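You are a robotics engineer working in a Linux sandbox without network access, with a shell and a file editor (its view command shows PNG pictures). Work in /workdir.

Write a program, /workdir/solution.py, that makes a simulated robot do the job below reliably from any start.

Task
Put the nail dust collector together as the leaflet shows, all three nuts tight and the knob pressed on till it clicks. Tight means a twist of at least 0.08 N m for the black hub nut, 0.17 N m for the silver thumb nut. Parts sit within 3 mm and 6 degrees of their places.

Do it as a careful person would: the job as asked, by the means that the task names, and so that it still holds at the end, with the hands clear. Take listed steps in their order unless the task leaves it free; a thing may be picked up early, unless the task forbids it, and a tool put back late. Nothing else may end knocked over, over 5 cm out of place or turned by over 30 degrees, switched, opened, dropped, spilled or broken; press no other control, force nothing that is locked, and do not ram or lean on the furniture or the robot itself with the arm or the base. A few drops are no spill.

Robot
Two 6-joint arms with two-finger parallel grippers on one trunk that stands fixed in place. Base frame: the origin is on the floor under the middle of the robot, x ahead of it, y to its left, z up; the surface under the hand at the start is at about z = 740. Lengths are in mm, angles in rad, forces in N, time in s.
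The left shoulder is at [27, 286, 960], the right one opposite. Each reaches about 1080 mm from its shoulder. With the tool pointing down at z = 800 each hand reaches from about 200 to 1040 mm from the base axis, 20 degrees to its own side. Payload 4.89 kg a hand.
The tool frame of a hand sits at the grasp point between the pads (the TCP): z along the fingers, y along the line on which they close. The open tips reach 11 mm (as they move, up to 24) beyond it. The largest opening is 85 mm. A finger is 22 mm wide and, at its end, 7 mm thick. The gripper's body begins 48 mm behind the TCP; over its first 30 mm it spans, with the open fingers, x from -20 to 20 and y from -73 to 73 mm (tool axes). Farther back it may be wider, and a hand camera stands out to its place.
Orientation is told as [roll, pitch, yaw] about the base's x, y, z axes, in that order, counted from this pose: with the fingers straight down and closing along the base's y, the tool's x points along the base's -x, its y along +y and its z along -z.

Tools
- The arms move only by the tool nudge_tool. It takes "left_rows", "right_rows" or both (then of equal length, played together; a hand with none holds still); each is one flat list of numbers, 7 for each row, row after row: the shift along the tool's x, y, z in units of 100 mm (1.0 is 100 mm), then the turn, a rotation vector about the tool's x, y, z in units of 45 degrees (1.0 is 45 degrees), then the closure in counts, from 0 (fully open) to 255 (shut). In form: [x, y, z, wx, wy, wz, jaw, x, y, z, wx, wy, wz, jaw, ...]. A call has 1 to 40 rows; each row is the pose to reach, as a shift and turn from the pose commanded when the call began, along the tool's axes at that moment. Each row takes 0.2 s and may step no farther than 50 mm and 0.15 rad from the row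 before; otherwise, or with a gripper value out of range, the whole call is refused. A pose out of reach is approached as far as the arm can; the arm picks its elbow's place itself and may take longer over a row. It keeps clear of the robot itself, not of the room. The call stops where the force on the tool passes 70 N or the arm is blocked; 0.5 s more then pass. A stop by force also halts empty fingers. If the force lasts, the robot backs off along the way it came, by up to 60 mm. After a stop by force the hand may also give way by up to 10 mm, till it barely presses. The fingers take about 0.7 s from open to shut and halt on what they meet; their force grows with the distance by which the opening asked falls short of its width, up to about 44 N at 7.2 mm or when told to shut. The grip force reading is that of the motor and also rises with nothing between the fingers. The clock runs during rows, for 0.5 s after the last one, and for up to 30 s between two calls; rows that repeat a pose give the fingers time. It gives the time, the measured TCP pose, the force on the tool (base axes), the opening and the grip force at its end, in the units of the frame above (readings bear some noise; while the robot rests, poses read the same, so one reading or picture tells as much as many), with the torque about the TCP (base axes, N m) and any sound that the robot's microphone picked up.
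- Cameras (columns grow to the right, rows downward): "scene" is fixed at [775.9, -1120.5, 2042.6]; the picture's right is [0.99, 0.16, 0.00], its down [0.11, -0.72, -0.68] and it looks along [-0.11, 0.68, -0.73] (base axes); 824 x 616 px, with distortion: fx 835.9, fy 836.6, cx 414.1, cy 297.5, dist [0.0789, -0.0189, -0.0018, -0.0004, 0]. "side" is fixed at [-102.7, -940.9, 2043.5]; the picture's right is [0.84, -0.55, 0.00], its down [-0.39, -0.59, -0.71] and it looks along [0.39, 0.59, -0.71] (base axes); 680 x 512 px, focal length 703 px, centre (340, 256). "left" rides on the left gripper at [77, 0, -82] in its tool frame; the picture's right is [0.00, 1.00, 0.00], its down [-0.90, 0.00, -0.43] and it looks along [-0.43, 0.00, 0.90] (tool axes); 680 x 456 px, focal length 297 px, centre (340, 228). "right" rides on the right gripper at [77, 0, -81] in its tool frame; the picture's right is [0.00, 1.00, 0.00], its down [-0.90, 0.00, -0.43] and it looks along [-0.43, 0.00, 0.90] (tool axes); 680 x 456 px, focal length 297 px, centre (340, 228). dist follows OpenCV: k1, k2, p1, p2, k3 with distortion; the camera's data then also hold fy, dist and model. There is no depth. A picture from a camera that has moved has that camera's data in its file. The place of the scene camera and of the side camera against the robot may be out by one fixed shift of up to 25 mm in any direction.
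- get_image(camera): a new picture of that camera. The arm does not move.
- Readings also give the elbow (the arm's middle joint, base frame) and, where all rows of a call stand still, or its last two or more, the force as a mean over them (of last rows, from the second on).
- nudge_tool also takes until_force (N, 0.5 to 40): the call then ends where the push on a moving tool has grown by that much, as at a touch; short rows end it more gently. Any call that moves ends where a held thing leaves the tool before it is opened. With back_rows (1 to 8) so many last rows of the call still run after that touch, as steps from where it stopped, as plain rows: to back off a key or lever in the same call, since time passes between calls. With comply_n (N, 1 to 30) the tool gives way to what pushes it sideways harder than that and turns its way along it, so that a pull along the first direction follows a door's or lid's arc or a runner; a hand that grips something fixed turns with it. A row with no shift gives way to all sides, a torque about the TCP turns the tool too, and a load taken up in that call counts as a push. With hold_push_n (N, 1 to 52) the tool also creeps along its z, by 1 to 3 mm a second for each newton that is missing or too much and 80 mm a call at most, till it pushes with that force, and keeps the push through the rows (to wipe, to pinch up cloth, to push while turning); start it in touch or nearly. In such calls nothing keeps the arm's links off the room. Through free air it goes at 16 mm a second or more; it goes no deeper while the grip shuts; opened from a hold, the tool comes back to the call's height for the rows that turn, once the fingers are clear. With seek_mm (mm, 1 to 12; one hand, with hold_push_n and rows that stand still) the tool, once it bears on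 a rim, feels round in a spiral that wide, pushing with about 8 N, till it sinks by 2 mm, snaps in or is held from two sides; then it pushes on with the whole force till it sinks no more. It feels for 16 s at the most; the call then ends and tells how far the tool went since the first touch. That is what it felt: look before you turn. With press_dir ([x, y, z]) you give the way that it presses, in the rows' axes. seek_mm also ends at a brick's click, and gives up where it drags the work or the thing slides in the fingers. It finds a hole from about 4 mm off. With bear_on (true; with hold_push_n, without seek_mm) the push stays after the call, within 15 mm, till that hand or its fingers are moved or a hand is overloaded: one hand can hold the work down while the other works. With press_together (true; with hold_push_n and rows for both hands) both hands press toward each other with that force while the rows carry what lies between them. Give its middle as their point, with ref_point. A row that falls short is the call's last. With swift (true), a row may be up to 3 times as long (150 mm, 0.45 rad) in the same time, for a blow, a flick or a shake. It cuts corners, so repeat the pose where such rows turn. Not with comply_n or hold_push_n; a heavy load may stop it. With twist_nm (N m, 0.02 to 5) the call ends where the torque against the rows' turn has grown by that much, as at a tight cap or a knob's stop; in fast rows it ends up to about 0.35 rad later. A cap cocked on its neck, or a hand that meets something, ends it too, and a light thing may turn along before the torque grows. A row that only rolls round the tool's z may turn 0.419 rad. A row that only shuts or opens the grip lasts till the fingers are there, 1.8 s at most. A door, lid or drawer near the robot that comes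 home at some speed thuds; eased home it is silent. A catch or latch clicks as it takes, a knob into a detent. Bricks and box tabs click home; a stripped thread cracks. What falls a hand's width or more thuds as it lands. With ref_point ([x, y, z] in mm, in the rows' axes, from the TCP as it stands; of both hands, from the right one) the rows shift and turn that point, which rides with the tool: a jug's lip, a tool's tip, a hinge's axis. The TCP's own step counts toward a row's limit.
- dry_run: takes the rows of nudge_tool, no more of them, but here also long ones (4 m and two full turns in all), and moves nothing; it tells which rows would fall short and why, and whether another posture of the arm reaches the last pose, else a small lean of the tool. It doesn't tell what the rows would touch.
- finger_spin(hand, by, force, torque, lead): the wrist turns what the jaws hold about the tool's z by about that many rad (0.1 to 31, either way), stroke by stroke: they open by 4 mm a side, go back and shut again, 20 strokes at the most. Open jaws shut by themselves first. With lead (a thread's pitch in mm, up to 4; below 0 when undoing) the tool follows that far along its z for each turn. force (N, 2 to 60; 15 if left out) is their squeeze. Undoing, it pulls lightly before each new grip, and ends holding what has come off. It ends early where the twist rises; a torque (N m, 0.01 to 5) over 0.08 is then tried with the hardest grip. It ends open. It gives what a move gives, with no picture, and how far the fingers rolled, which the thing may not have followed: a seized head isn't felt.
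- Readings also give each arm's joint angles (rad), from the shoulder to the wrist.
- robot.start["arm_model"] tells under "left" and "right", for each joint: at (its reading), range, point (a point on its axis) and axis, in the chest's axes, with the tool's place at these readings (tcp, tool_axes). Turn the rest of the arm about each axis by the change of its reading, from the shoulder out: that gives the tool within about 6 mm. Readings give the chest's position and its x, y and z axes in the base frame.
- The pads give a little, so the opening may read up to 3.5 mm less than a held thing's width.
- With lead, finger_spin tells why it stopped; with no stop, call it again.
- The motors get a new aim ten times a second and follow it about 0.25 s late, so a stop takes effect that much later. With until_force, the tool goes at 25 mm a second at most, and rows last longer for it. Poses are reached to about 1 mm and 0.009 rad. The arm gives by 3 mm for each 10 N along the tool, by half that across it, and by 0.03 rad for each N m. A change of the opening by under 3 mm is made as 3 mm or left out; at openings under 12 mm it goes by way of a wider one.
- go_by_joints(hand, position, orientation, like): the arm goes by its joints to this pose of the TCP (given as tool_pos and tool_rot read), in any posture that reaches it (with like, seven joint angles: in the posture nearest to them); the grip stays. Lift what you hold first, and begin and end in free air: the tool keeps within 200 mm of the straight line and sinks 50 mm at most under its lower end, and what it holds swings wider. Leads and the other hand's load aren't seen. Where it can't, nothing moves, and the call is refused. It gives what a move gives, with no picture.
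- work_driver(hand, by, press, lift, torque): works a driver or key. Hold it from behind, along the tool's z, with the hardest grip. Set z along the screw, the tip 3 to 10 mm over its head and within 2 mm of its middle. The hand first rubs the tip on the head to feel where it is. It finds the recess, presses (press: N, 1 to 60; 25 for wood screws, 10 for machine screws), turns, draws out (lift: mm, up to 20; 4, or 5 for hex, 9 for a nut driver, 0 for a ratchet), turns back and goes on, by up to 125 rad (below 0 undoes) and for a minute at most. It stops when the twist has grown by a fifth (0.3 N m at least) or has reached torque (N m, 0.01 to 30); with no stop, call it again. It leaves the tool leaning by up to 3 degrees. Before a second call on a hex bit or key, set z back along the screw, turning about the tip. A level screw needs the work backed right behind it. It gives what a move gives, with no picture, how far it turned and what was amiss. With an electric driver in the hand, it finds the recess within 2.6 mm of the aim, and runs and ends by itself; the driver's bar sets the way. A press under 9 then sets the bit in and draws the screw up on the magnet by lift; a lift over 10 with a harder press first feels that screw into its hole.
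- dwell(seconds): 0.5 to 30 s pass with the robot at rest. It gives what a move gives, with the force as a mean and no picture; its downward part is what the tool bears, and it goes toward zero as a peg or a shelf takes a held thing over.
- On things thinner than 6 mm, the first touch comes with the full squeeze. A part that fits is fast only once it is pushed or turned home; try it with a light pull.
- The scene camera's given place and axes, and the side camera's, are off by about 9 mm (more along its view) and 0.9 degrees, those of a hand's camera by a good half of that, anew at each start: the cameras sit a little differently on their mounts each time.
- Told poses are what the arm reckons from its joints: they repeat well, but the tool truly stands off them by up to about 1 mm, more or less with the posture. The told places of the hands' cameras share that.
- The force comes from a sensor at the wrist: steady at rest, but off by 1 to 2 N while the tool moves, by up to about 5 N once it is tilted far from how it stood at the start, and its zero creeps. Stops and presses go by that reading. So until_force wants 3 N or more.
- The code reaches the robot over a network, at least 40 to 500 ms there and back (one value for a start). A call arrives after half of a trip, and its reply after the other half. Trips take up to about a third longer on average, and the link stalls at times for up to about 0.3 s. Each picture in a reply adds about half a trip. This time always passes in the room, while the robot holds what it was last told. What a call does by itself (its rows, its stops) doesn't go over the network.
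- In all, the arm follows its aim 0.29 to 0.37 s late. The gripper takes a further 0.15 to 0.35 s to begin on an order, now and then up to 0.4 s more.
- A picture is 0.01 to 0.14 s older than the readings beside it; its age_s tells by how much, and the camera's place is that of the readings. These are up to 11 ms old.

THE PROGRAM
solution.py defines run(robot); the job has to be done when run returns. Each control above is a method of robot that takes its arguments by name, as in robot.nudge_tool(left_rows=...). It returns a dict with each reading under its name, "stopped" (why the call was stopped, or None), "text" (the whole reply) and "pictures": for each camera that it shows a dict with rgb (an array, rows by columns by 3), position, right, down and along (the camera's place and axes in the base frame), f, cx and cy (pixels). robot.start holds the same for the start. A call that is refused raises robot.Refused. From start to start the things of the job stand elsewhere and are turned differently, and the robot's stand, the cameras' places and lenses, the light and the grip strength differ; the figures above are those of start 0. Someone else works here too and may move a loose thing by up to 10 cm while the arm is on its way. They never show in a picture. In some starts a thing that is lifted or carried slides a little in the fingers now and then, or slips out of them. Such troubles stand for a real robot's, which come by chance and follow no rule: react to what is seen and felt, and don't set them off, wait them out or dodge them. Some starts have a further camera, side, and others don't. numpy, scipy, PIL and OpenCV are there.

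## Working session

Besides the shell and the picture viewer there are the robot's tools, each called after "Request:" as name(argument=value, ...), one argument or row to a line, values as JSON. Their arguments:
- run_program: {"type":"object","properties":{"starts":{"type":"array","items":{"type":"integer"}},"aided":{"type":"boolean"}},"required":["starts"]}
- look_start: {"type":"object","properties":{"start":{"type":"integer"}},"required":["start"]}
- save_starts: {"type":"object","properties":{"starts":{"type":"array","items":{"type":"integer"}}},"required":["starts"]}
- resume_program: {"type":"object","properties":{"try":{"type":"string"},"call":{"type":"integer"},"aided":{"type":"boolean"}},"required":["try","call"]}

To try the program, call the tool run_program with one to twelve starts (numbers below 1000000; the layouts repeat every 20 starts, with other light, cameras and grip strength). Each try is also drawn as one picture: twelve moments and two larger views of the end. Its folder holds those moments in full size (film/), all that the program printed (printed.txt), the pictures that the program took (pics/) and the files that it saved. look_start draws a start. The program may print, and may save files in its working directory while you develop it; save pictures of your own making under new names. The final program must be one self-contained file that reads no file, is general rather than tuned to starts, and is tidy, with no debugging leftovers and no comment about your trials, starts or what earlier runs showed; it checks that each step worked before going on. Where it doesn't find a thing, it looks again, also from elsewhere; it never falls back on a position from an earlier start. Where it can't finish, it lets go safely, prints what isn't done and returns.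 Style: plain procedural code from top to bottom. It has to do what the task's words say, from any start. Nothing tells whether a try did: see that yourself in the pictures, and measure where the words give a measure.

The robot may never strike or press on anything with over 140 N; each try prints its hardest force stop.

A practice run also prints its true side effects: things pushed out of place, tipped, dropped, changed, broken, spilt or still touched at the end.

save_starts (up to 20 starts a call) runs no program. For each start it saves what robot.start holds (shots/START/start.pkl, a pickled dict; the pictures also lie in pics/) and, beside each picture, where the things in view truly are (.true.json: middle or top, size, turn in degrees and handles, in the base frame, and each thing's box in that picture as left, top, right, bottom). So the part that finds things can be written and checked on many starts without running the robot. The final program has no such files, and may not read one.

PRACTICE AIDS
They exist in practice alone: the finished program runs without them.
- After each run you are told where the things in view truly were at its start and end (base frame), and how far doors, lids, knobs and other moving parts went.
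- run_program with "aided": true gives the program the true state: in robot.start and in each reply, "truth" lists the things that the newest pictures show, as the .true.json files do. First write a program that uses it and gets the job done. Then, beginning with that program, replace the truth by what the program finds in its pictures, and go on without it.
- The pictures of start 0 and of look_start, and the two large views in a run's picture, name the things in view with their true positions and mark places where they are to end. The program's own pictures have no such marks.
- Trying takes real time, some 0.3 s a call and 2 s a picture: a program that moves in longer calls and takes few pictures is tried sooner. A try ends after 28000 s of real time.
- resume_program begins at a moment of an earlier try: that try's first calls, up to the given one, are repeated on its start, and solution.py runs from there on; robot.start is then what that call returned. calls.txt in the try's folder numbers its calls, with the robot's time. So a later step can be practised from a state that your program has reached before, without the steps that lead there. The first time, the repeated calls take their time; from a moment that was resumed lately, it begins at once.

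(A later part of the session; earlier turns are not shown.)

```bash
cd /workdir && cat dev/c_look.py
```

```text
# ---------------------------------------------------------------- looking about

VIEWPOINTS = [("left", 600, 330), ("right", 600, -150), ("right", 640, -290), ("left", 640, 190), ("right", 440, -20),
              ("left", 440, 400), ("right", 460, -480), ("left", 620, 480), ("right", 660, -480)]
EVERYWHERE = np.ones(AREA.shape[:2], bool)


def vantage(hand, point, height, yaw, pitch):
    """The pose, this high over the table, from which the camera looks at a point, as nearly as the arm can."""
    axes, z = tool_axes(yaw, pitch), job.table + height
    camera, along = axes @ CAMERA_PLACE, axes @ CAMERA_AXES[:, 2]
    return within_reach(hand, pose(point - camera + along * (z + camera[2] - point[2]) / along[2], axes))


def look_from(hand, tool):
    travel(hand, tool, gap=OPEN)
    return look(hand)


def look_down_on(hand, place):
    """Two pictures between which only the wrist turns: they fix a place against the wrist's own axis."""
    yaws = sorted((-1.0, 1.0), key=lambda yaw: abs(yaw - yaw_of(arms[hand].aim)))
    return [look_from(hand, within_reach(hand, pose([*place[:2], job.table + CLEAR + 12], tool_axes(yaw)))) for yaw in yaws]


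def survey(hand, x, y):
    call_on(hand)
    job.surveys[hand, x, y] = look_from(hand, within_reach(hand, pose([x, y, job.table + 260], tool_axes(0, 0.15))))
    return job.surveys[hand, x, y]


def find_housing():
    """Looks for the housing all over the table.  Tells whether it was found."""
    for viewpoint in VIEWPOINTS:
        view = survey(*viewpoint)
        for frame, merit in sightings(HOUSING, view, EVERYWHERE):
            if merit > (0.45 if fitted("filter") else 0.55):
                job.housing = at_height(frame, job.table)
                return True
    return False


def follow_housing(views):
    """Measures the housing anew near where it was.  Gives its pose in these pictures, or raises HousingMoved."""
    moved, _ = slide(assembly_edges, spun(job.housing, (-0.02, 0, 0.02), np.zeros(3)), views, patch(6, 1.0))
    frame, support = max((fit(assembly_edges, start, views, LEVEL) for start in (job.housing, moved)), key=lambda item: item[1])
    trace("housing", frame, support)
    if support < (0.36 if fitted("filter") else 0.5):
        raise HousingMoved
    if fitted("filter"):
        frame, _ = fit(housing_edges, frame, views, (1, 1, 1, 1e-3, 1e-3, 0.01), (2, 1.5, 1.5))
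        trace("housing alone", frame, _)
    job.housing = flat([*frame[:2, 3], job.table], yaw_of(frame))
    return frame


def calibrate(hand):
    """Finds how the hand's camera really sits, from four pictures of the bare housing.  Gives the table's height."""
    call_on(hand)
    arm, middle = arms[hand], middle_of(HOUSING, job.housing) + UP * RIM
    views, slopes, offsets = [], [np.diag([0.05] * 3 + [0.3] * 3)], [np.zeros(6)]
    for yaw, pitch, height in ((1.9, 0.1, 150), (0.5, -0.45, 160), (-0.2, 0.2, 140), (-1.3, 0.1, 150)):
        views.append(look_from(hand, vantage(hand, middle, height, -arm.side * yaw, pitch)))
        tool = told_pose(hand)
        slopes.append(np.c_[tool[:3, :3], np.eye(3)])
        offsets.append(views[-1].told[:3, 3] - apply(tool, CAMERA_PLACE))
    errors = np.linalg.lstsq(np.vstack(slopes), np.concatenate(offsets), rcond=None)[0]
    arm.aim = shifted(arm.aim, errors[3:] - arm.bias)
    arm.camera_place, arm.bias, arm.mount = CAMERA_PLACE + errors[:3], errors[3:], np.eye(4)

    corners, seen = box_corners(*OUTLINE, 13, RIM), []
    for view in views:
        frame, _ = slide(housing_edges, spun(job.housing, np.arange(-2, 3) * 0.02, np.zeros(3)), [view], patch(28, 2.0))
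        frame, _ = fit(housing_edges, frame, [view], (8, 8, 8, 0.02, 0.02, 0.03), (8, 6, 5, 4, 3, 2, 1.5))
        seen.append(project(view, apply(frame, corners)))

    def misses(x):
        arm.mount = pose(x[:3], turn(x[3:6]))
        points = apply(job.housing @ flat([x[6], x[7], 0], x[8]), corners)
        return np.r_[np.ravel([project(view, points) - pixels for view, pixels in zip(views, seen)]), x[:3] / 8, x[3:6] / 0.02]

    x = least_squares(misses, np.zeros(9), loss="soft_l1").x
    arm.mount = pose(x[:3], turn(x[3:6]))
    frame, support = fit(housing_edges, job.housing @ flat([x[6], x[7], 0], x[8]), views, LEVEL, mount=True)
    trace("calibrated " + hand, frame, support)
    if support < 0.8:
        arm.mount = np.eye(4)
        return None
    job.housing = flat([*frame[:2, 3], job.table], yaw_of(frame))
    return frame[2, 3]


def prepare():
    """Finds the housing and sets both cameras right."""
    if not find_housing():
        raise Trouble("the housing was not found")
    for viewpoint in VIEWPOINTS[:2]:
        if viewpoint not in job.surveys:
            survey(*viewpoint)
    heights = {}
    for hand in ["left", "right"] * 3:
        if heights.get(hand) is None:
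            heights[hand] = calibrate(hand)
            if heights[hand] is None:
                find_housing()
    if None in heights.values():
        raise Trouble("the cameras could not be set by the housing")
    job.table = float(np.mean(list(heights.values())))
    job.housing = at_height(job.housing, job.table)


def side_views(hand, part, frame):
    """Two slanting pictures of a part, from the sides where the housing hides least of it."""
    middle = middle_of(part, frame)
    points = middle + box_corners(-9, 9, -9, 9, -4, 4)
    tools = [vantage(hand, middle, max(CLEAR + 18, middle[2] - job.table + 60), yaw, -0.3) for yaw in (-1.2, -2.1, -0.4, 1.2, 2.1, 0.4)]
    seen = [clear_of_housing(points, apply(tool, CAMERA_PLACE)).sum() for tool in tools]
    pair = max(((i, k) for i in range(3) for k in range(3, 6)), key=lambda pair: seen[pair[0]] + seen[pair[1]])
    return [look_from(hand, tools[i]) for i in sorted(pair, key=lambda i: abs(yaw_of(tools[i]) - yaw_of(arms[hand].aim)))]


def examine(hand, part, seats, last, fallen):
    """Looks closely for the part round this pose.  Gives its pose and the pictures, or None."""
    call_on(hand)
    place = last[:3, 3]
    views = [look_from(hand, vantage(hand, np.array([*place[:2], job.table + 20]), 160, 0, -0.1))]
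    found = sightings(part, views[0], (apart(AREA, place) < 140) & (terrain(AREA) == 0))
    for f, m in found: trace("sighting", f, m)
    guess, merit = max(found, key=lambda item: item[1] - 0.001 * apart(item[0][:3, 3], place), default=(last, 0))
    if fallen:
        views += look_down_on(hand, place)
        guess, merit = best_fit(part, [guess, last, *(seat_pose(seat, seat.rest) for seat in seats)], views)
        trace("first fit", guess, merit)
        if merit < 0.72 or credit(part, guess, views) < 0.7:
            guess, merit = hunt(part, views, last)
    if merit < (0.35 if fallen else 0.15) or not reaches(hand, guess[:3, 3]):
        return None
    if not fallen or apart(guess[:3, 3], place) > 10:
        views = views[:1] + look_down_on(hand, guess[:3, 3])
    frame, merit = match_any(part, guess, views)
    trace("three views", frame, merit)
    floor = min((job.table, job.table + BOARD_TOP), key=lambda z: abs(frame[2, 3] - z))
    if merit < 0.68 or tilt_of(frame) > slack(part) or abs(frame[2, 3] - floor) > 2:
        views += side_views(hand, part, frame if merit > 0.45 else guess)
        frame, merit = match_any(part, frame if merit > 0.45 else guess, views)
        trace("five views", frame, merit)
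        if merit < 0.6 and part.size < 100:
            again = match_fallen(part, views, middle_of(part, frame)[:2] + patch(16, GRID)[:, :2], frame, GRID)
            trace("again", *again)
            frame, merit = max((frame, merit), again, key=lambda item: item[1])
    if merit * credit(part, frame, views) < 0.45:
        return None
    if tilt_of(frame) < slack(part):
        frame, _ = fit(part.edges, flat(frame[:3, 3], yaw_of(frame)), views[1:3], (3, 3, 1, 1e-3, 1e-3, 0.05), (2, 1.5, 1.5))
        trace("level", frame, _)
        frame = flat([*frame[:2, 3], floor if abs(frame[2, 3] - floor) < 2.5 else frame[2, 3]], yaw_of(frame))
    return frame, views


def slack(part):
    """The lean under which a part counts as standing upright."""
    return 0.03 if part.size > 100 else 0.06 if part.period else 0.13


def hand_for(place, seats):
    """The hand for a part at this place: one that also reaches a seat of it, if there is one."""
    hands = sorted(arms, key=lambda hand: (not reaches(hand, place), not reachable(hand, seats), apart(place, arms[hand].shoulder)))
    return hands[0]


def reachable(hand, seats):
    """The seats that this hand reaches, the farthest first."""
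    places = {id(seat): apply(job.housing, seat.place) for seat in seats}
    return sorted((seat for seat in seats if reaches(hand, places[id(seat)])), key=lambda seat: -places[id(seat)][0])


def leads(part):
    """Poses round which the part may be, likeliest first, each with whether it may have fallen there.

    Surveys at hand come first, then new ones.  Doubtful sightings are followed only in a second round.
    """
    if job.left_at is not None:
        yield job.left_at, True
    viewpoints = sorted(VIEWPOINTS, key=lambda point: (abs(point[2]) > 350, (point[0] == "left") != (part.size > 100)))
    for least in (0.42 if part in PALE else 0.22, 0.18):
        for viewpoint in [None] + viewpoints:
            wanted, views = terrain(AREA) == 0, [survey(*viewpoint)] if viewpoint else list(job.surveys.values())
            for place in [] if viewpoint else job.emptied:
                wanted &= apart(AREA, place) > 20
            guesses = sorted((item for view in views for item in sightings(part, view, wanted)), key=lambda item: -item[1])
            for guess, merit in guesses[:2]: trace("guess", guess, merit)
            yield from [(guess, False) for guess, merit in guesses[:2] if merit > least]
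            if viewpoint == viewpoints[4]:
                yield flat(middle_of(HOUSING, job.housing), yaw_of(job.housing)), True


def find(part, seats):
    """Gives the hand that is to take the part, the part's pose, and close pictures of it."""
    for guess, fallen in leads(part):
        place = guess[:3, 3]
        hand = hand_for(place, seats)
        if sum(apart(place, other) < 20 for other in job.dead_ends) < 2 + fallen and (fallen or reaches(hand, place - [40, 0, 0])):
            job.dead_ends.append(place)
            found = examine(hand, part, seats, guess, fallen)
            if found:
                job.dead_ends.pop()
                return (hand, *found)
    raise Lost(f"the {part.name} was not found")
```

```bash
cd /workdir && sed -n 1,290p dev/d_handle.py
```

```text
# ---------------------------------------------------------------- taking and putting down

PITCH_RANGE = (-0.47, 1.0)
PLAY = 13.0


def gripper_points(gap):
    """Points all over the outside of the gripper and its camera, in the tool frame."""
    half, tip = gap / 2, tip_depth(gap)
    layers = [((-12, -6, 0, 6, 12), (half + 1, half + 5, half + 9), (tip, tip - 4)),
              ((-10, 0, 10), (half + 8, half + 15), (tip - 8, tip - 16, tip - 26, tip - 36)),
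              ((-16, 0, 16), (half + 15, half + 34), (tip - 42,)),
              ((-22, 22), (0, 30, 60), (-55,)), ((-42, 42), (0, 30), (-90, -120, -150)), ((60, 80, 100), (0, 25), (-70,))]
    return np.array([(x, side * y, z) for xs, ys, zs in layers for x in xs for y in ys for z in zs for side in (-1, 1)], float)


def obstruction(tools, gaps, views=()):
    """For each pose and opening, a cost for the points of the gripper that may meet something.

    The housing is known.  With pictures, a low point elsewhere is free only if one shows bare table or board behind it.
    """
    shapes = {gap: gripper_points(gap) for gap in set(gaps)}
    points = np.array([apply(tool, shapes[gap]) for tool, gap in zip(tools, gaps)])
    local = apply(inverse(job.housing), points)
    height = points[..., 2] - job.table
    free = (height > 45) | within(local[..., :2], OUTLINE) | (not views)
    for view in views:
        pixels = project(view, points)
        bare = np.maximum(sample(likeness(view, WOOD), pixels), sample(likeness(view, BOARD), pixels) * (height > BOARD_TOP + 0.5))
        free |= (bare > 0.2) & in_sight(view, pixels)
    struck = np.any([within(local, box, 1.0) for box in solids()] + [height < -1], 0)
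    return 1.5 * (~free).sum(1) + 3 * struck.sum(1) + 20 * struck.any(1)


def grip_pose(part, frame, heading=0.0, pitch=0.0):
    """The tool's pose on a part."""
    return frame @ pose((0, 0, part.top - part.depth / 2), tool_axes(heading, pitch)) @ pose((0, 0, part.depth / 2 - tip_depth(part.width)))


def grip(part, frame, heading, pitch, cost, final):
    """A way to take a part.

    final: whether the part can go to its seat in this grip.  down: the tool's axes for standing it on the table.
    """
    return Record(part=part, frame=frame, tool=grip_pose(part, frame, heading, pitch), width=part.width,
                  down=tool_axes(0, np.clip(pitch, *PITCH_RANGE)), cost=cost, final=final)


def upright_grips(part, frame):
    """Grips on a part that stands or leans a little: square to it, pitched, or, at a pinch, from straight above."""
    hold = pose((0, 0, part.top - part.depth / 2))
    levelled = flat((frame @ hold)[:3, 3], yaw_of(frame)) @ inverse(hold)
    grips = []
    for heading in np.arange(0, 2 * np.pi, part.period or np.pi / 12) + (np.pi / 2 if part.size > 100 else 0):
        grips += [grip(part, frame, heading, pitch, 25 * abs(pitch) + 15 * (pitch != 0), abs(pitch) < 0.2 or part.size > 100)
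                  for pitch in (0.0, -0.15, 0.15, -0.3, 0.3, -0.45, 0.45)]
        grips += [grip(part, levelled, heading, 0.0, 24, False)] * (part.size < 100)
    return grips


def righting_grips(part, frame):
    """Grips on a part that lies over, in which pitching the wrist stands it up, or as nearly so as there is room for."""
    axis, middle, grips = frame[:3, 2], middle_of(part, frame), []
    level = not part.period and abs(axis[2]) > 0.95
    for bearing in np.arctan2(axis[1], axis[0]) + np.arange(12 if level else 1) * np.pi / 6:
        lean = np.arctan2(axis @ [np.cos(bearing), np.sin(bearing), 0], axis[2])
        hinged = centred(part, middle, turn(UP * bearing) @ turn([0, lean, 0]))
        for heading, sign in ((0, 1), (np.pi, -1)):
            for pitch in [*np.linspace(*PITCH_RANGE, 10), 0.0, np.clip(sign * lean, *PITCH_RANGE)]:
                in_hand = wrap(pitch - sign * lean)
                down = np.clip(in_hand, *PITCH_RANGE)
                left = abs(in_hand - down)
                grips.append(grip(part, hinged, heading, in_hand, (8 if left > 0.45 else 0) + 6 * left + abs(pitch) + 0.5 * abs(down), False))
    if part.size < 20 and abs(axis[2]) < 0.4:
        # By its two faces it can only be taken to a roomier place.
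        grips += [Record(part=part, frame=frame, width=part.top, down=TOOL_DOWN, cost=30, final=False,
                         tool=pose(middle + UP * (tip_depth(part.top) - 4), tool_axes(np.arctan2(axis[1], axis[0]) + side)))
                  for side in (-np.pi / 2, np.pi / 2)]
    return grips


def tipping_grips(frame):
    """Grips on the pad when it lies over.

    By its middle it can be taken to a roomier place; by one end, stood leaning so that it tips onto its plate.
    """
    quarters = round(np.arctan2(frame[2, 1], frame[2, 2]) / (np.pi / 2))
    width, height = (PAD.top, PAD.width) if quarters % 2 else (PAD.width, PAD.top)
    lying = pose(middle_of(PAD, frame), frame[:3, :3] @ turn([-quarters * np.pi / 2, 0, 0]))
    grips = []
    for heading, end in ((0, 1), (np.pi, -1)):
        for along, pitch in [(0, pitch) for pitch in np.arange(-3, 4) * 0.3] + [(35, 1.0), (35, 0.85)] * (quarters != 0):
            tool = lying @ pose((end * along, 0, height / 2 - 9), tool_axes(heading, pitch)) @ pose((0, 0, 6 - tip_depth(width)))
            leaning = turn([0, -end * (2.05 - pitch), 0]) @ frame[:3, :3].T @ tool[:3, :3]
            down = turn(-UP * yaw_of(leaning)) @ leaning if along else tool_axes(np.pi / 2, np.clip(pitch, *PITCH_RANGE))
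            cost = 20 * (1 - pitch) if along else 28 + 10 * (1 + tool[2, 2]) + 2 * abs(pitch)
            grips.append(Record(part=PAD, frame=frame, tool=tool, width=width, down=down, cost=cost, final=False))
    return grips


def possible_grips(part, frame):
    if tilt_of(frame) < (1.0 if part.size > 100 else 0.55 if part.period else slack(part)):
        return upright_grips(part, frame)
    return tipping_grips(frame) if part is PAD else righting_grips(part, frame)


def alike(tool, other):
    return apart(tool[:3, 3], other[:3, 3]) < 7 and np.linalg.norm(turn_of(inverse(tool) @ other)) < 0.2


def drawn_up(tool, height):
    """The pose this much higher to which the fingers go along their own faces."""
    way = UP - tool[2, 1] * tool[:3, 1]
    return shifted(tool, way / way[2] * height)


def approach(tool):
    return drawn_up(tool, max(20, job.table + CLEAR + 24 - tool[2, 3]))


def plan_grip(hand, part, frame, views):
    """The grip that is best for what comes next, among those that the arm reaches and has room for."""
    floor, grips = apply(frame, part.hull)[:, 2].min(), []
    for plain in possible_grips(part, frame):
        for aside in (0, -5, 5) if part.size < 30 else (0, -20, 20) if part in (FILTER, PAD) else (0,):
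            tool = shifted(plain.tool, aside * (plain.tool[:3, 0] if part.size < 30 else frame[:3, int(part is FILTER)]))
            lift = max(0.0, floor + 1.2 - apply(tool, [(x, 0, tip_depth(plain.width)) for x in (-11, 11)])[:, 2].min())
            tool = shifted(tool, UP * lift)
            if abs(yaw_of(tool)) < SWING and allowed(hand, tool) and allowed(hand, approach(tool)):
                cost = plain.cost + 18 * (aside != 0) + 0.3 * lift + abs(yaw_of(tool)) + 25 * sum(alike(tool, miss) for miss in job.misses)
                grips += [Record(**dict(vars(plain), tool=tool, gap=plain.width + play, cost=cost + 2 * (PLAY - play))) for play in (PLAY, 6)]
    if not grips:
        raise Trouble("it is out of reach")
    blocked = obstruction([way.tool for way in grips], [way.gap for way in grips], views * (part.size < 100))
    best = int(np.argmin(blocked + [way.cost for way in grips]))
    trace(f"grip: blocked {blocked[best]} (min {blocked.min()}) gap {grips[best].gap} final {grips[best].final} down {grips[best].down[:, 2]}", grips[best].tool, grips[best].cost)
    return grips[best]


def drag_clear(hand, way):
    """Draws a part to where there is room for this grip, with the shut finger tips on its top."""
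    part, shifts = way.part, patch(30, 6)
    costs = obstruction([shifted(way.tool, shift) for shift in shifts], [way.width + PLAY + 8] * len(shifts))
    shift = shifts[np.argmin(costs + [np.linalg.norm(shift) + 300 * (1 - resting(part, shifted(way.frame, shift))) for shift in shifts])]
    top = [*middle_of(part, way.frame)[:2], apply(way.frame, part.hull)[:, 2].max() + tip_depth(SHUT)]
    tools = [pose(top, tool_axes(yaw)) for yaw in np.radians([0, 30, -30, 60, -60, 90])]
    tool = tools[int(np.argmin(obstruction(tools, [SHUT] * len(tools))))]
    trace(f"drag {shift}", tool, 0)
    travel(hand, approach(tool), gap=SHUT)
    lower(hand, tool[2, 3] - 10, 4)
    move(hand, shifted(arms[hand].aim, shift), step=3, hold_push_n=5)
    reset_aim(hand)
    job.left_at = shifted(way.frame, shift)
    rise(hand)


def carrying_height():
    """The height of the TCP at which the held part clears everything on the table, as it was taken and upright."""
    held = job.held
    points = np.vstack([apply(held.seat, held.part.hull), (0, 0, tip_depth(held.width) + 4)])
    lowest = min((points @ axes[2, :3]).min() for axes in (held.tool, held.down))
    return job.table + CLEAR + min(-lowest, 95)


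def go_down_to(hand, tool, part, gap):
    """Brings the open fingers to this pose round a part, or as near as still gives them a hold."""
    travel(hand, approach(tool), gap=gap)
    if move(hand, tool, step=5, until_force=5):
        if tool_pose(hand)[2, 3] > tool[2, 3] + part.depth - 3:
            raise Trouble("the fingers met something on their way to it")
        move(hand, shifted(arms[hand].aim, UP * 1.0))


def take(hand, part, frame, views):
    """Picks the part up.  From then on job.held tells how it sits in the hand, and how the camera sees it there."""
    held = plan_grip(hand, part, frame, views)
    job.misses.append(held.tool)
    if len(job.misses) % 2 == 0 and part in (HUB_NUT, THUMB_NUT, KNOB, PAD) and obstruction([held.tool], [held.gap]).any():
        drag_clear(hand, held)
        raise Trouble("it lay too close to the housing, and was drawn aside")
    go_down_to(hand, held.tool, part, held.gap)
    excess = set_gap(hand, SHUT) - held.width
    if not -2.5 < excess < 1.5:
        held.final = False
        if part.size > 100 or abs(excess) > 4.5:
            raise Trouble(f"the fingers shut to {held.width + excess:.1f} mm")
    held.hand, held.views, held.seat = hand, views, inverse(held.tool) @ held.frame
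    held.seat[:3, 3] += (held.tool - tool_pose(hand))[:3, 3] @ held.tool[:3, :3] * [1, 0, 1]
    view = look(hand)
    held.seen = inverse(view_tool(view)) @ fit(part.edges, view_tool(view) @ held.seat, [view], IN_HAND)[0]
    trace(f"taken {held.seat[:3, 3]} seen {held.seen[:3, 3]}", held.seen, excess)
    if move(hand, shifted(arms[hand].aim, UP * 12), step=4, until_force=7):
        move(hand, held.tool, step=4)
        raise Trouble("it does not come free")
    job.misses.pop()
    job.emptied.append(frame[:3, 3])
    job.held = held
    lift_clear(25)


def lift_clear(step):
    hand = job.held.hand
    move(hand, within_reach(hand, at_height(arms[hand].aim, max(arms[hand].aim[2, 3], carrying_height()))), step=step)


def still_held():
    return reading(job.held.hand, "finger_gap") > job.held.width - 7


def let_go(hand, gap):
    """Opens the fingers and takes the hand straight up, clear of everything."""
    set_gap(hand, gap)
    job.held = None
    rise(hand)


def rise(hand):
    aim = arms[hand].aim
    top = max(aim[2, 3], job.table + CLEAR + 24)
    move(hand, drawn_up(aim, min(20, top - aim[2, 3])), step=10)
    move(hand, within_reach(hand, at_height(arms[hand].aim, top)), step=30)


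def put_down(tool, gap):
    """Sets the held part down with the tool at about this pose, and opens to this gap."""
    held = job.held
    hand, above = held.hand, at_height(tool, max(carrying_height(), tool[2, 3] + 10))
    travel(hand, within_reach(hand, above), step=25)
    move(hand, shifted(above, UP * -2))
    lower(hand, tool[2, 3] - 10, 4)
    job.left_at = tool_pose(hand) @ held.seat
    let_go(hand, gap)


def room_on_table(hands):
    """The tool's pose that stands the held part, as upright as the wrist allows, on a bare place that all these hands reach."""
    held, part = job.held, job.held.part
    views, bare = held.views + list(job.surveys.values()), ~EVERYWHERE
    for view in views:
        pixels = level_pixels(view, job.table)
        bare |= (sample(bareness(view) if part.size > 100 else likeness(view, WOOD), pixels) > 0.1) & in_sight(view, pixels)
    room, more_room = (disc_mean(bare, EVERYWHERE, part.size + margin) for margin in (25 * (part.size < 100), 60))
    wanted = (room > 0.96) & (AREA[..., 0] > 430) & (AREA[..., 0] < 720) & (apart(AREA, middle_of(HOUSING, job.housing)) > 150 + part.size)
    costs = (apart(AREA, held.tool[:3, 3]) / 25 + 60 * (1 - more_room))[::8, ::8][wanted[::8, ::8]]
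    lowest = (apply(held.seat, part.hull) @ held.down[2]).min()
    middle = held.down @ middle_of(part, held.seat)
    options = [(pose([*(spot - middle[:2]), job.table - lowest], held.down), cost)
               for spot, cost in zip(AREA[::8, ::8][wanted[::8, ::8]], costs) if all(reaches(hand, spot + [25, 0]) for hand in hands)]
    options = [(tool, cost) for tool, cost in options if allowed(held.hand, at_height(tool, carrying_height())) and wrist_of(tool)[0] > 320]
    if not options:
        return None
    tools, costs = zip(*options)
    blocked = obstruction([shifted(tool, UP * 5) for tool in tools], [held.width + PLAY] * len(tools), views)
    return tools[int(np.argmin(blocked + costs))]


def over_housing(part, frame):
    return terrain(apply(frame, part.hull)[:, :2]).any()


def put_back():
    """Sets the held part down again where it was taken, or on the table if it lay on the housing and there is room."""
    held = job.held
    lift_clear(8)
    room = room_on_table([held.hand]) if over_housing(held.part, held.frame) else None
    put_down(held.tool if room is None else room, held.gap if room is None else held.width + PLAY)


def recover():
    """After a trouble: puts back what is held, and gets the working hand clear."""
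    if job.held and still_held():
        try:
            put_back()
        except Trouble as trouble:
            print(f"{job.held.part.name}: {trouble}")
    if job.held:
        job.left_at = tool_pose(job.held.hand) @ job.held.seat
    for hand in arms:
        if not arms[hand].parked and arms[hand].gap < OPEN:
            let_go(hand, min(OPEN, max(arms[hand].gap, reading(hand, "finger_gap") + 9)))


# ---------------------------------------------------------------- fitting
# A seat: the part's final place in the housing's frame, the height of its underside as it first meets its
# peg or recess, the height to which it then slips, and by how much the hand may stop short of that.
# bulk: boxes round the fitted part.  torque: what a nut is tightened to.

def seat_for(part, place, entry, rest, short, bulk, torque=0.0):
```

```bash
cd /workdir && sed -n 290,600p dev/d_handle.py; cat dev/z_log.py dev/zz_drop.py dev/t38.py
```

```text
def seat_for(part, place, entry, rest, short, bulk, torque=0.0):
    return Record(part=part, place=np.array(place, float), entry=entry, rest=rest, short=short, bulk=bulk, torque=torque)


STEPS = [[seat_for(MOTOR, (0, 0, 8), 13, 8, 3.5, [(-20, 20, -20, 20, 0, 22), (-3, 3, -3, 3, 0, 49)])],
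         [seat_for(FAN, (0, 0, 22), 49, 21.5, 4.5, [(-48, 48, -48, 48, 0, 32), (-14, 14, -14, 14, 0, 38)])],
         [seat_for(HUB_NUT, (0, 0, 38), 49, 44, 2.6, [], 0.15)],
         [seat_for(FILTER, (0, 0, FILTER_FLOOR), STUD_TOP, FILTER_FLOOR, 4.5, [(-92, 92, -67, 67, 40, 74)])],
         [seat_for(GRILLE, (0, 0, GRILLE_FLOOR), STUD_TOP, GRILLE_FLOOR, 4.5, [(-92, 92, -67, 67, 40, 77), (-5, 5, -18, 18, 40, 92)])],
         *[[seat_for(THUMB_NUT, (x, 0, 77), STUD_TOP, 83, 2.6, [(x - 12, x + 12, -12, 12, 60, 91)], 0.26) for x in (-STUD_X, STUD_X)]] * 2,
         [seat_for(KNOB, (*STEM, 53.5), STEM_TOP, 55, 4.0, [(53, 80, -111, -85, RIM, 71)])],
         [seat_for(PAD, (-24.25, -98.3, 47), RIM, 47, 4.3, [(-84, 35, -118, -79, 40, 79.5)])]]
RETRIES = [(0.0, 0.0)] + [(radius * np.cos(a), radius * np.sin(a)) for radius, count in ((0.9, 6), (1.8, 10))
                          for a in np.arange(count) * 2 * np.pi / count]


def seat_pose(seat, z=None):
    """Where the part belongs.  The fan and its nut follow the motor's shaft."""
    place = seat.place + (job.shaft if seat.part in (FAN, HUB_NUT) else 0)
    return job.housing @ pose([*place[:2], seat.place[2] if z is None else z])


def placing_pose(seat, held, z):
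    """The tool's pose that has the held part over its seat at this height, with the wrist turned least."""
    part = seat.part
    tool = seat_pose(seat, z) @ inverse(held)
    if part is KNOB:
        # The fingers shut along the filter's side, for there is no room between it and the knob.
        change = wrap(yaw_of(job.housing) + np.pi / 2, np.pi) - yaw_of(tool)
    else:
        change = (wrap(yaw_of(tool), part.period) if part.period else 0) - yaw_of(tool)
    return seat_pose(seat, z) @ flat((0, 0, 0), change) @ inverse(held)


def follow_held(view):
    """Measures how far the held part has slid up or down in the fingers, and marks what it hides of the picture."""
    held, tool = job.held, view_tool(view)
    rises = np.arange(-10, 8, 0.4)
    scores = edge_scores(held.part.edges, tool @ held.seen, [view], np.outer(rises, UP), 1.0, 1)
    trace(f"slid {rises[scores.argmax()]:.1f} over {scores[abs(rises) < 1.3].max():.2f}", tool @ held.seen, scores.max())
    if scores.max() > max(0.2, scores[abs(rises) < 1.3].max() + 0.05):
        slid = rises[scores.argmax()] * tool[2, :3]
        held.seen, held.seat = shifted(held.seen, slid), shifted(held.seat, slid)
    view.covered |= cover(view, [apply(tool @ held.seat, held.part.hull)], 6)


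def hover(seat, z, step):
    """Holds the part over its seat, and measures both."""
    held = job.held
    travel(held.hand, placing_pose(seat, held.seat, z), step=step)
    view = look(held.hand)
    if not still_held():
        raise Slipped
    follow_held(view)
    if held.part not in BULKY:
        follow_housing([view])


def way_left(seat):
    """How far the held part still stands over the height to which it should slip."""
    return (tool_pose(job.held.hand) - placing_pose(seat, job.held.seat, seat.rest))[2, 3]


def insert(seat):
    """Carries the held part to its seat and lowers it till it is in; after a miss it tries close by."""
    held = job.held
    hand, arm = held.hand, arms[held.hand]
    hover(seat, CLEAR + 2, 25)
    if seat.entry < RIM:
        hover(seat, seat.entry + 12, 15)
    for x, y in RETRIES:
        above = placing_pose(seat, held.seat, seat.entry + 3)
        above = shifted(above, turn(UP * yaw_of(above)) @ [x, y, 0])
        move(hand, at_height(arm.aim, max(arm.aim[2, 3], above[2, 3])), above, step=8)
        for force in (5, 10, 15):
            lower(hand, tool_pose(hand)[2, 3] - way_left(seat) - 5.5, force, 3.0)
            trace(f"try {x:.1f} {y:.1f} left {way_left(seat):.1f} of {seat.entry - seat.rest}", inverse(job.housing) @ tool_pose(hand) @ held.seat, force)
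            if not still_held():
                raise Slipped
            if not -4.5 < way_left(seat) < seat.short:
                follow_held(look(hand))
            if -4.5 < way_left(seat) < seat.short:
                return
            if not 0 < way_left(seat) < seat.entry - seat.rest - 1.3:
                break
    raise Trouble("it would not go in")


def wrist(hand, steps, **options):
    """Runs rows, each a sink (mm), a roll (rad) and a gap, counted from the pose at the start.  Tells if a twist ended it."""
    arm = arms[hand]
    rows = [float(x) for sink, roll, gap in steps for x in (0, 0, sink / 100, 0, 0, roll / (np.pi / 4), counts(gap))]
    sink, roll, arm.gap = steps[-1]
    arm.aim = arm.aim @ flat((0, 0, sink), roll)
    stopped = send("nudge_tool", **{f"{hand}_rows": rows}, **options)["stopped"]
    if stopped:
        reset_aim(hand)
        if "torque grew" not in stopped:
            raise Trouble(stopped)
    return bool(stopped)


def rolls(hand, yaw, step):
    angle = yaw_of(arms[hand].aim) - yaw
    count = int(abs(angle) / step) + 1
    return [angle * (k + 1) / count for k in range(count)]


def grip_again(hand, part, sink, yaw, gap):
    """Opens, follows the nut down, turns back to this heading and shuts to this gap."""
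    wide, angles = part.width + 9, rolls(hand, yaw, 0.41)
    wrist(hand, [(0, 0, wide), *[(sink, angle, wide) for angle in (0, *angles, angles[-1])], (sink, angles[-1], gap)])


def tighten(hand, seat):
    """Turns the nut on in small steps while reading the twist.  Tells whether it is tight."""
    grip_again(hand, seat.part, 0, 1.0, seat.part.width + 9)
    zero, most = reading(hand, "wrist_torque")[2], 0.0
    set_gap(hand, SHUT)
    for count in range(36):
        wrist(hand, [(0, 0.06, SHUT)])
        most = max(most, reading(hand, "wrist_torque")[2] - zero)
        if most > seat.torque or (count > 4 and most < 0.06):
            break
    trace(f"tighten {count} steps", tool_pose(hand), most)
    return most > seat.torque


def screw(hand, seat, height):
    """Runs the nut down its thread from this height, stroke by stroke, and tightens it.  The pitch is 1 mm."""
    part, turns, sink = seat.part, seat.rest - height, 0.0
    set_gap(hand, part.width + 9)
    move(hand, grip_pose(part, flat(seat_pose(seat, height)[:3, 3], yaw_of(arms[hand].aim))), step=3)
    for _ in range(16):
        grip_again(hand, part, sink, SWING, part.width - 3)
        if reading(hand, "finger_gap") < part.width - 2.2:
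            raise Trouble(f"the {part.name} is not on its thread")
        gap = arms[hand].gap
        stopped = wrist(hand, [(0, angle, gap) for angle in rolls(hand, -SWING, 0.41 if turns < 4.6 else 0.25)], twist_nm=0.1)
        stroke = (SWING - yaw_of(arms[hand].aim)) / (2 * np.pi)
        turns += stroke
        trace(f"turns {turns:.2f}", tool_pose(hand), stopped)
        sink = stroke if turns < seat.rest - seat.place[2] + 0.5 else 0.0
        if stopped and tighten(hand, seat):
            return
    raise Trouble(f"the {part.name} did not get tight")


def press_home(hand, seat):
    """Presses on the knob with the shut finger tips till it clicks, yielding to what pushes sideways."""
    arm = arms[hand]
    set_gap(hand, KNOB.width + 9)
    top = pose(apply(seat_pose(seat, seat.rest), (0, 0, KNOB.top + tip_depth(0))), arm.aim[:3, :3])
    move(hand, at_height(arm.aim, top[2, 3] + 6), shifted(top, UP * 6), step=8)
    set_gap(hand, SHUT)
    zero, push = reading(hand, "ft_force"), np.zeros(3)
    lower(hand, top[2, 3] - 4, 4, 3.0)
    for _ in range(20):
        if "snap" in job.heard or push[2] > 50:
            break
        move(hand, shifted(arm.aim, [0.15 * push[0], 0.15 * push[1], -2.5]))
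        push = reading(hand, "ft_force") - zero
    move(hand, shifted(top, UP * 10), step=5)
    if "snap" not in job.heard and push[2] < 50:
        raise Trouble("the knob did not click")


def on_seat(seat, frame, highest):
    """Whether a part at this pose is in its seat, its underside no higher than given."""
    part = seat.part
    local = inverse(seat_pose(seat)) @ frame
    turned = abs(wrap(yaw_of(local), part.period)) if part.period else 0.0
    return (np.hypot(*local[:2, 3]) < 2.8 and -3.5 < local[2, 3] < highest - seat.place[2] + 3
            and tilt_of(local) < max(0.09, slack(part)) and turned < 0.09)


def confirm(hand, seat):
    """Looks whether the part sits as it should."""
    part = seat.part
    views = look_down_on(hand, seat_pose(seat)[:3, 3])
    job.taken.append(seat)
    try:
        offset = UP * (follow_housing(views)[2, 3] - job.table)
    finally:
        job.taken.pop()
    lean = 1e-3 if part is PAD else 0.03
    frame, support = fit(part.edges, shifted(seat_pose(seat), offset), views, (3, 3, 3, lean, lean, 0.05), (5, 4, 3, 2, 1.5, 1.5))
    trace("confirm", inverse(job.housing) @ shifted(frame, -offset), support)
    if support * tinted(part, frame, views) ** 2 < 0.44 or not on_seat(seat, shifted(frame, -offset), seat.place[2]):
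        raise Trouble(f"the {part.name} is not seen in its place")
    if part in (MOTOR, FAN):
        job.shaft = (inverse(job.housing) @ frame)[:3, 3] * [1, 1, 0]


def try_to_fit(part, seats):
    """One go at a step.  Gives the seat once the part is fitted there, or None if it was only stood elsewhere."""
    hand, frame, views = find(part, seats)
    felt_home, job.felt_home = job.felt_home, None
    if felt_home and on_seat(felt_home, frame, felt_home.place[2]):
        return felt_home
    in_reach = reachable(hand, seats)
    seat = next((seat for seat in in_reach if on_seat(seat, frame, seat.rest)), None)
    if seat is None:
        job.heard, job.left_at = "", frame
        if part in BULKY and in_reach and not over_housing(part, frame):
            # These parts hide the housing from the hand that holds them, so it is measured beforehand.
            follow_housing(look_down_on(hand, seat_pose(in_reach[0])[:3, 3]))
        take(hand, part, frame, views)
        if not job.held.final or not in_reach:
            room = room_on_table([hand] if in_reach else list(arms))
            if room is None:
                raise Trouble("no room was found to stand it")
            put_down(room, job.held.width + PLAY)
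            return None
        seat = in_reach[0]
        insert(seat)
        job.held, job.left_at, height = None, seat_pose(seat), seat.rest
    elif seat.torque or part is KNOB:
        height = np.clip(frame[2, 3] - job.table, seat.place[2], seat.rest)
        go_down_to(hand, placing_pose(seat, inverse(grip_pose(part, np.eye(4))), height), part, part.width + 10)
    if seat.torque:
        screw(hand, seat, height)
    if part is KNOB:
        press_home(hand, seat)
    let_go(hand, part.width + (5 if part is PAD else 10))
    job.felt_home = seat
    confirm(hand, seat)
    return seat


def fit_part(seats):
    """Does one step of the leaflet, with fresh goes after a slip or a miss."""
    seats = [seat for seat in seats if not any(seat is other for other in job.taken)]
    part, reason = seats[0].part, None
    job.left_at, job.felt_home, job.misses, job.dead_ends = None, None, [], []
    for _ in range(14):
        try:
            seat = try_to_fit(part, seats)
        except Lost:
            raise
        except (Trouble, job.robot.Refused) as trouble:
            print(f"{part.name}: {trouble}")
            reason = trouble
            recover()
            if isinstance(trouble, HousingMoved):
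                find_housing()
            continue
        if seat:
            job.taken.append(seat)
            print(f"{part.name}: fitted")
            return
    raise Trouble(f"the {part.name} could not be fitted: {reason}")


def run(robot):
    job.robot, job.reply, job.heard = robot, robot.start, ""
    job.table, job.housing, job.shaft = 740.0, None, np.zeros(3)
    job.surveys, job.taken, job.emptied = {}, [], []
    job.held = job.left_at = None
    for hand, side in (("left", 1), ("right", -1)):
        shoulder = np.add(robot.start["chest position"], robot.start["arm_model"][hand]["point"][0])
        arms[hand] = Record(side=side, shoulder=shoulder, gap=OPEN, parked=False, balance=None,
                            bias=np.zeros(3), mount=np.eye(4), camera_place=CAMERA_PLACE)
        reset_aim(hand)
    try:
        prepare()
        for seats in STEPS:
            fit_part(seats)
        print("The dust collector is put together.")
    except (Trouble, robot.Refused) as trouble:
        print(f"Stopped: {trouble}.  Not done: " + ", ".join(seats[0].part.name for seats in STEPS[len(job.taken):]))
    try:
        recover()
        for hand in arms:
            if not arms[hand].parked:
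                park(hand)
    except (Trouble, robot.Refused) as trouble:
        print(f"The hands could not be taken clear: {trouble}")


# ---- dev logging
import pickle, time, os, traceback, builtins
np.set_printoptions(precision=2, suppress=True, linewidth=220, legacy='1.25')
DEV = Record(n=0, t0=time.time(), cap=1900)
_log = open('log.txt', 'w')
def note(*a): builtins.print(*a, file=_log, flush=True)
def print(*a): note('PRINT', *a); builtins.print(f"#{DEV.n} t{job.reply['clock']:.0f}", *a)
def show(T):
    return f"{T[:3,3]} yaw {np.degrees(yaw_of(T)):.1f} tilt {np.degrees(np.arccos(np.clip(T[2,2],-1,1))):.1f}"
def trace(what, T, s): note(what, show(T), f'{s:.2f}')
def state():
    j = {k: v for k, v in vars(job).items() if k in ('table', 'housing', 'shaft', 'emptied', 'left_at', 'heard', 'misses', 'dead_ends')}
    j['taken'] = [(s.part.name, tuple(s.place)) for s in job.taken]; j['surveys'] = {k: v.n for k, v in job.surveys.items()}
    j['held'] = job.held and dict(vars(job.held), part=job.held.part.name, views=[v.n for v in job.held.views])
    return dict(job=j, arms={h: dict(vars(a)) for h, a in arms.items()})
_send = send
def send(control, **arguments):
    if job.reply['clock'] > DEV.cap: raise TimeoutError('dev time cap')
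    r = _send(control, **arguments); DEV.n += 1
    h = 'left' if 'left_rows' in arguments else 'right'
    opts = ' '.join(f'{k}={v}' if not k.endswith('_rows') else f'{len(v)//7}r' for k, v in arguments.items())
    known = ('clock', 'left_', 'right_', 'left joints', 'right joints', 'chest ')
    extra = [l for l in r['text'].split('\n') if not l.startswith(known)]
    T = tool_pose(h); e = T[:3, 3] - arms[h].aim[:3, 3]
    note(f"  #{DEV.n} t{r['clock']} {h[0]} {opts} p{T[:3,3].round(1)} y{np.degrees(yaw_of(T)):.0f} e{e.round(1)} F{r[h+'_ft_force']} Mz{r[h+'_wrist_torque'][2]} g{r[h+'_finger_gap']}/{r[h+'_finger_force']}", *extra)
    return r
NAMES = {'fan motor': 'motor', 'fan wheel': 'fan', 'black hub nut': 'hub nut', 'pleated filter': 'filter', 'grille': 'grille', 'silver thumb nut': 'thumb nut', 'speed knob': 'knob', 'wrist pad': 'pad', 'collector housing': 'housing'}
DEV.part = 'housing'
def truth_of(r):
    t = r.get('truth') or []
    return t.get('things', []) if isinstance(t, dict) else t
def look(hand):
    r = job.robot.get_image(camera=hand); shot = r['pictures'][hand]; gap = float(reading(hand, 'finger_gap'))
    v = make_view(hand, shot, gap); DEV.n += 1; v.n = DEV.n
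    ok, png = cv2.imencode('.png', np.asarray(shot['rgb'])[:, :, ::-1], [cv2.IMWRITE_PNG_COMPRESSION, 1])
    pickle.dump(dict(hand=hand, shot=dict(shot, rgb=png), gap=gap, truth=r.get('truth'), **state()), open(f'v{DEV.n:03d}.pkl', 'wb'))
    tr = [t for t in truth_of(r) if NAMES.get(t['name']) == DEV.part]
    note(f"  #{DEV.n} look {hand}", *[f"TRUE {t['centre']} yaw {t['yaw']} tilt {t['tilt']}" for t in tr])
    return v
_fit_part = fit_part
def fit_part(seats):
    DEV.part = seats[0].part.name
    note('STEP', seats[0].part.name, DEV.n); pickle.dump(state(), open(f's{DEV.n:03d}.pkl', 'wb')); return _fit_part(seats)
_run = run
def run(robot):
    try: _run(robot)
    except Exception: note(traceback.format_exc()); print(' | '.join(traceback.format_exc().strip().split('\n')[-4:])[-300:])
    print('real', round(time.time() - DEV.t0), 'cpu', round(time.process_time()))


# ---- practice only: let parts fall on the way, to exercise the recovery
import re
START = int(re.findall(r'\d+', os.getcwd())[-1]); MODE = START // 1000
note('cwd', os.getcwd(), 'mode', MODE)
RNG = np.random.default_rng(START)
PLAN = {1: ([0, 1, 2], {'motor': 2, 'fan': 2, 'hub nut': 3}), 2: ([3, 4, 5, 6], {'filter': 1, 'grille': 2, 'thumb nut': 3}),
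        3: ([7, 8], {'knob': 2, 'pad': 2}), 4: ([7, 8], {'knob': 1, 'pad': 1})}[MODE]
STEPS = [STEPS[i] for i in PLAN[0]]; DROPS = PLAN[1]; DEV.cap = 680
_hover = hover
def hover(seat, z, step):
    held = job.held; hand = held.hand
    if DROPS.get(held.part.name, 0) > 0 and z > 100:
        DROPS[held.part.name] -= 1
        if MODE == 4:
            half = held.part.width / 2 + 2
            sides = [((0, OUTLINE[3] + half), 0), ((0, OUTLINE[2] - half), 0), ((OUTLINE[0] - half, -30), np.pi / 2), ((OUTLINE[1] + half, -30), np.pi / 2)]
            (x, y), a = min(sides, key=lambda q: apply(job.housing, (*q[0], 0))[0])
            T = min((job.housing @ flat((x, y, 0), a + k) @ inverse(held.seat) for k in (0, np.pi)), key=lambda T: abs(yaw_of(T)))
            travel(hand, at_height(T, carrying_height()), step=25)
            lower(hand, job.table + RIM + 3 + tip_depth(held.width))
            note('DROP by the wall'); job.left_at = tool_pose(hand) @ held.seat
            set_gap(hand, held.width + 10); set_gap(hand, SHUT)
            raise Slipped
        path = leg(arms[hand].aim, placing_pose(seat, held.seat, z), step, 0.135)
        k = int(RNG.integers(0, len(path) + 1)); n = min(len(path), k + 3)
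        start, rows = arms[hand].aim, []
        for i, T in enumerate((path + path[-1:] * 3)[:k + 3]):
            c = inverse(start) @ T; arms[hand].aim = T
            rows += [*(c[:3, 3] / 100), *(turn_of(c) / (np.pi / 4)), counts(SHUT if i < k else held.part.width + 12)]
        note('DROP', k, 'of', len(path))
        send('nudge_tool', **{f'{hand}_rows': [round(float(x), 6) for x in rows]})
        reset_aim(hand); set_gap(hand, SHUT)
        raise Slipped
    return _hover(seat, z, step)
def screw(hand, seat, height): note('no screwing')
_confirm = confirm
def confirm(hand, seat):
    if seat.torque: seat = Record(**dict(vars(seat), place=np.array([*seat.place[:2], seat.rest])))
    return _confirm(hand, seat)
exec(open('/workdir/dev/offcal.py').read())
run='015_start208'; offprepare(run); job.taken=[st[0] for st in STEPS[:5]]+STEPS[5]+STEPS[7]
for ns,last in (((435,437,439),flat((830,-60,850),-.9)),((467,469,471),flat((632,-437,740),0))):
    V=[pic(run,n) for n in ns]; t=time.time(); T,m=hunt(PAD,V,last); print(show(T),middle_of(PAD,T),m,time.time()-t)
    t=time.time(); T,m=match_any(PAD,T,V); print(show(T),middle_of(PAD,T),m,time.time()-t)
    arms['right'].aim=pose((600,-200,900),TOOL_DOWN); g=plan_grip('right',PAD,T,V); print(g.tool[:3,2])
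```

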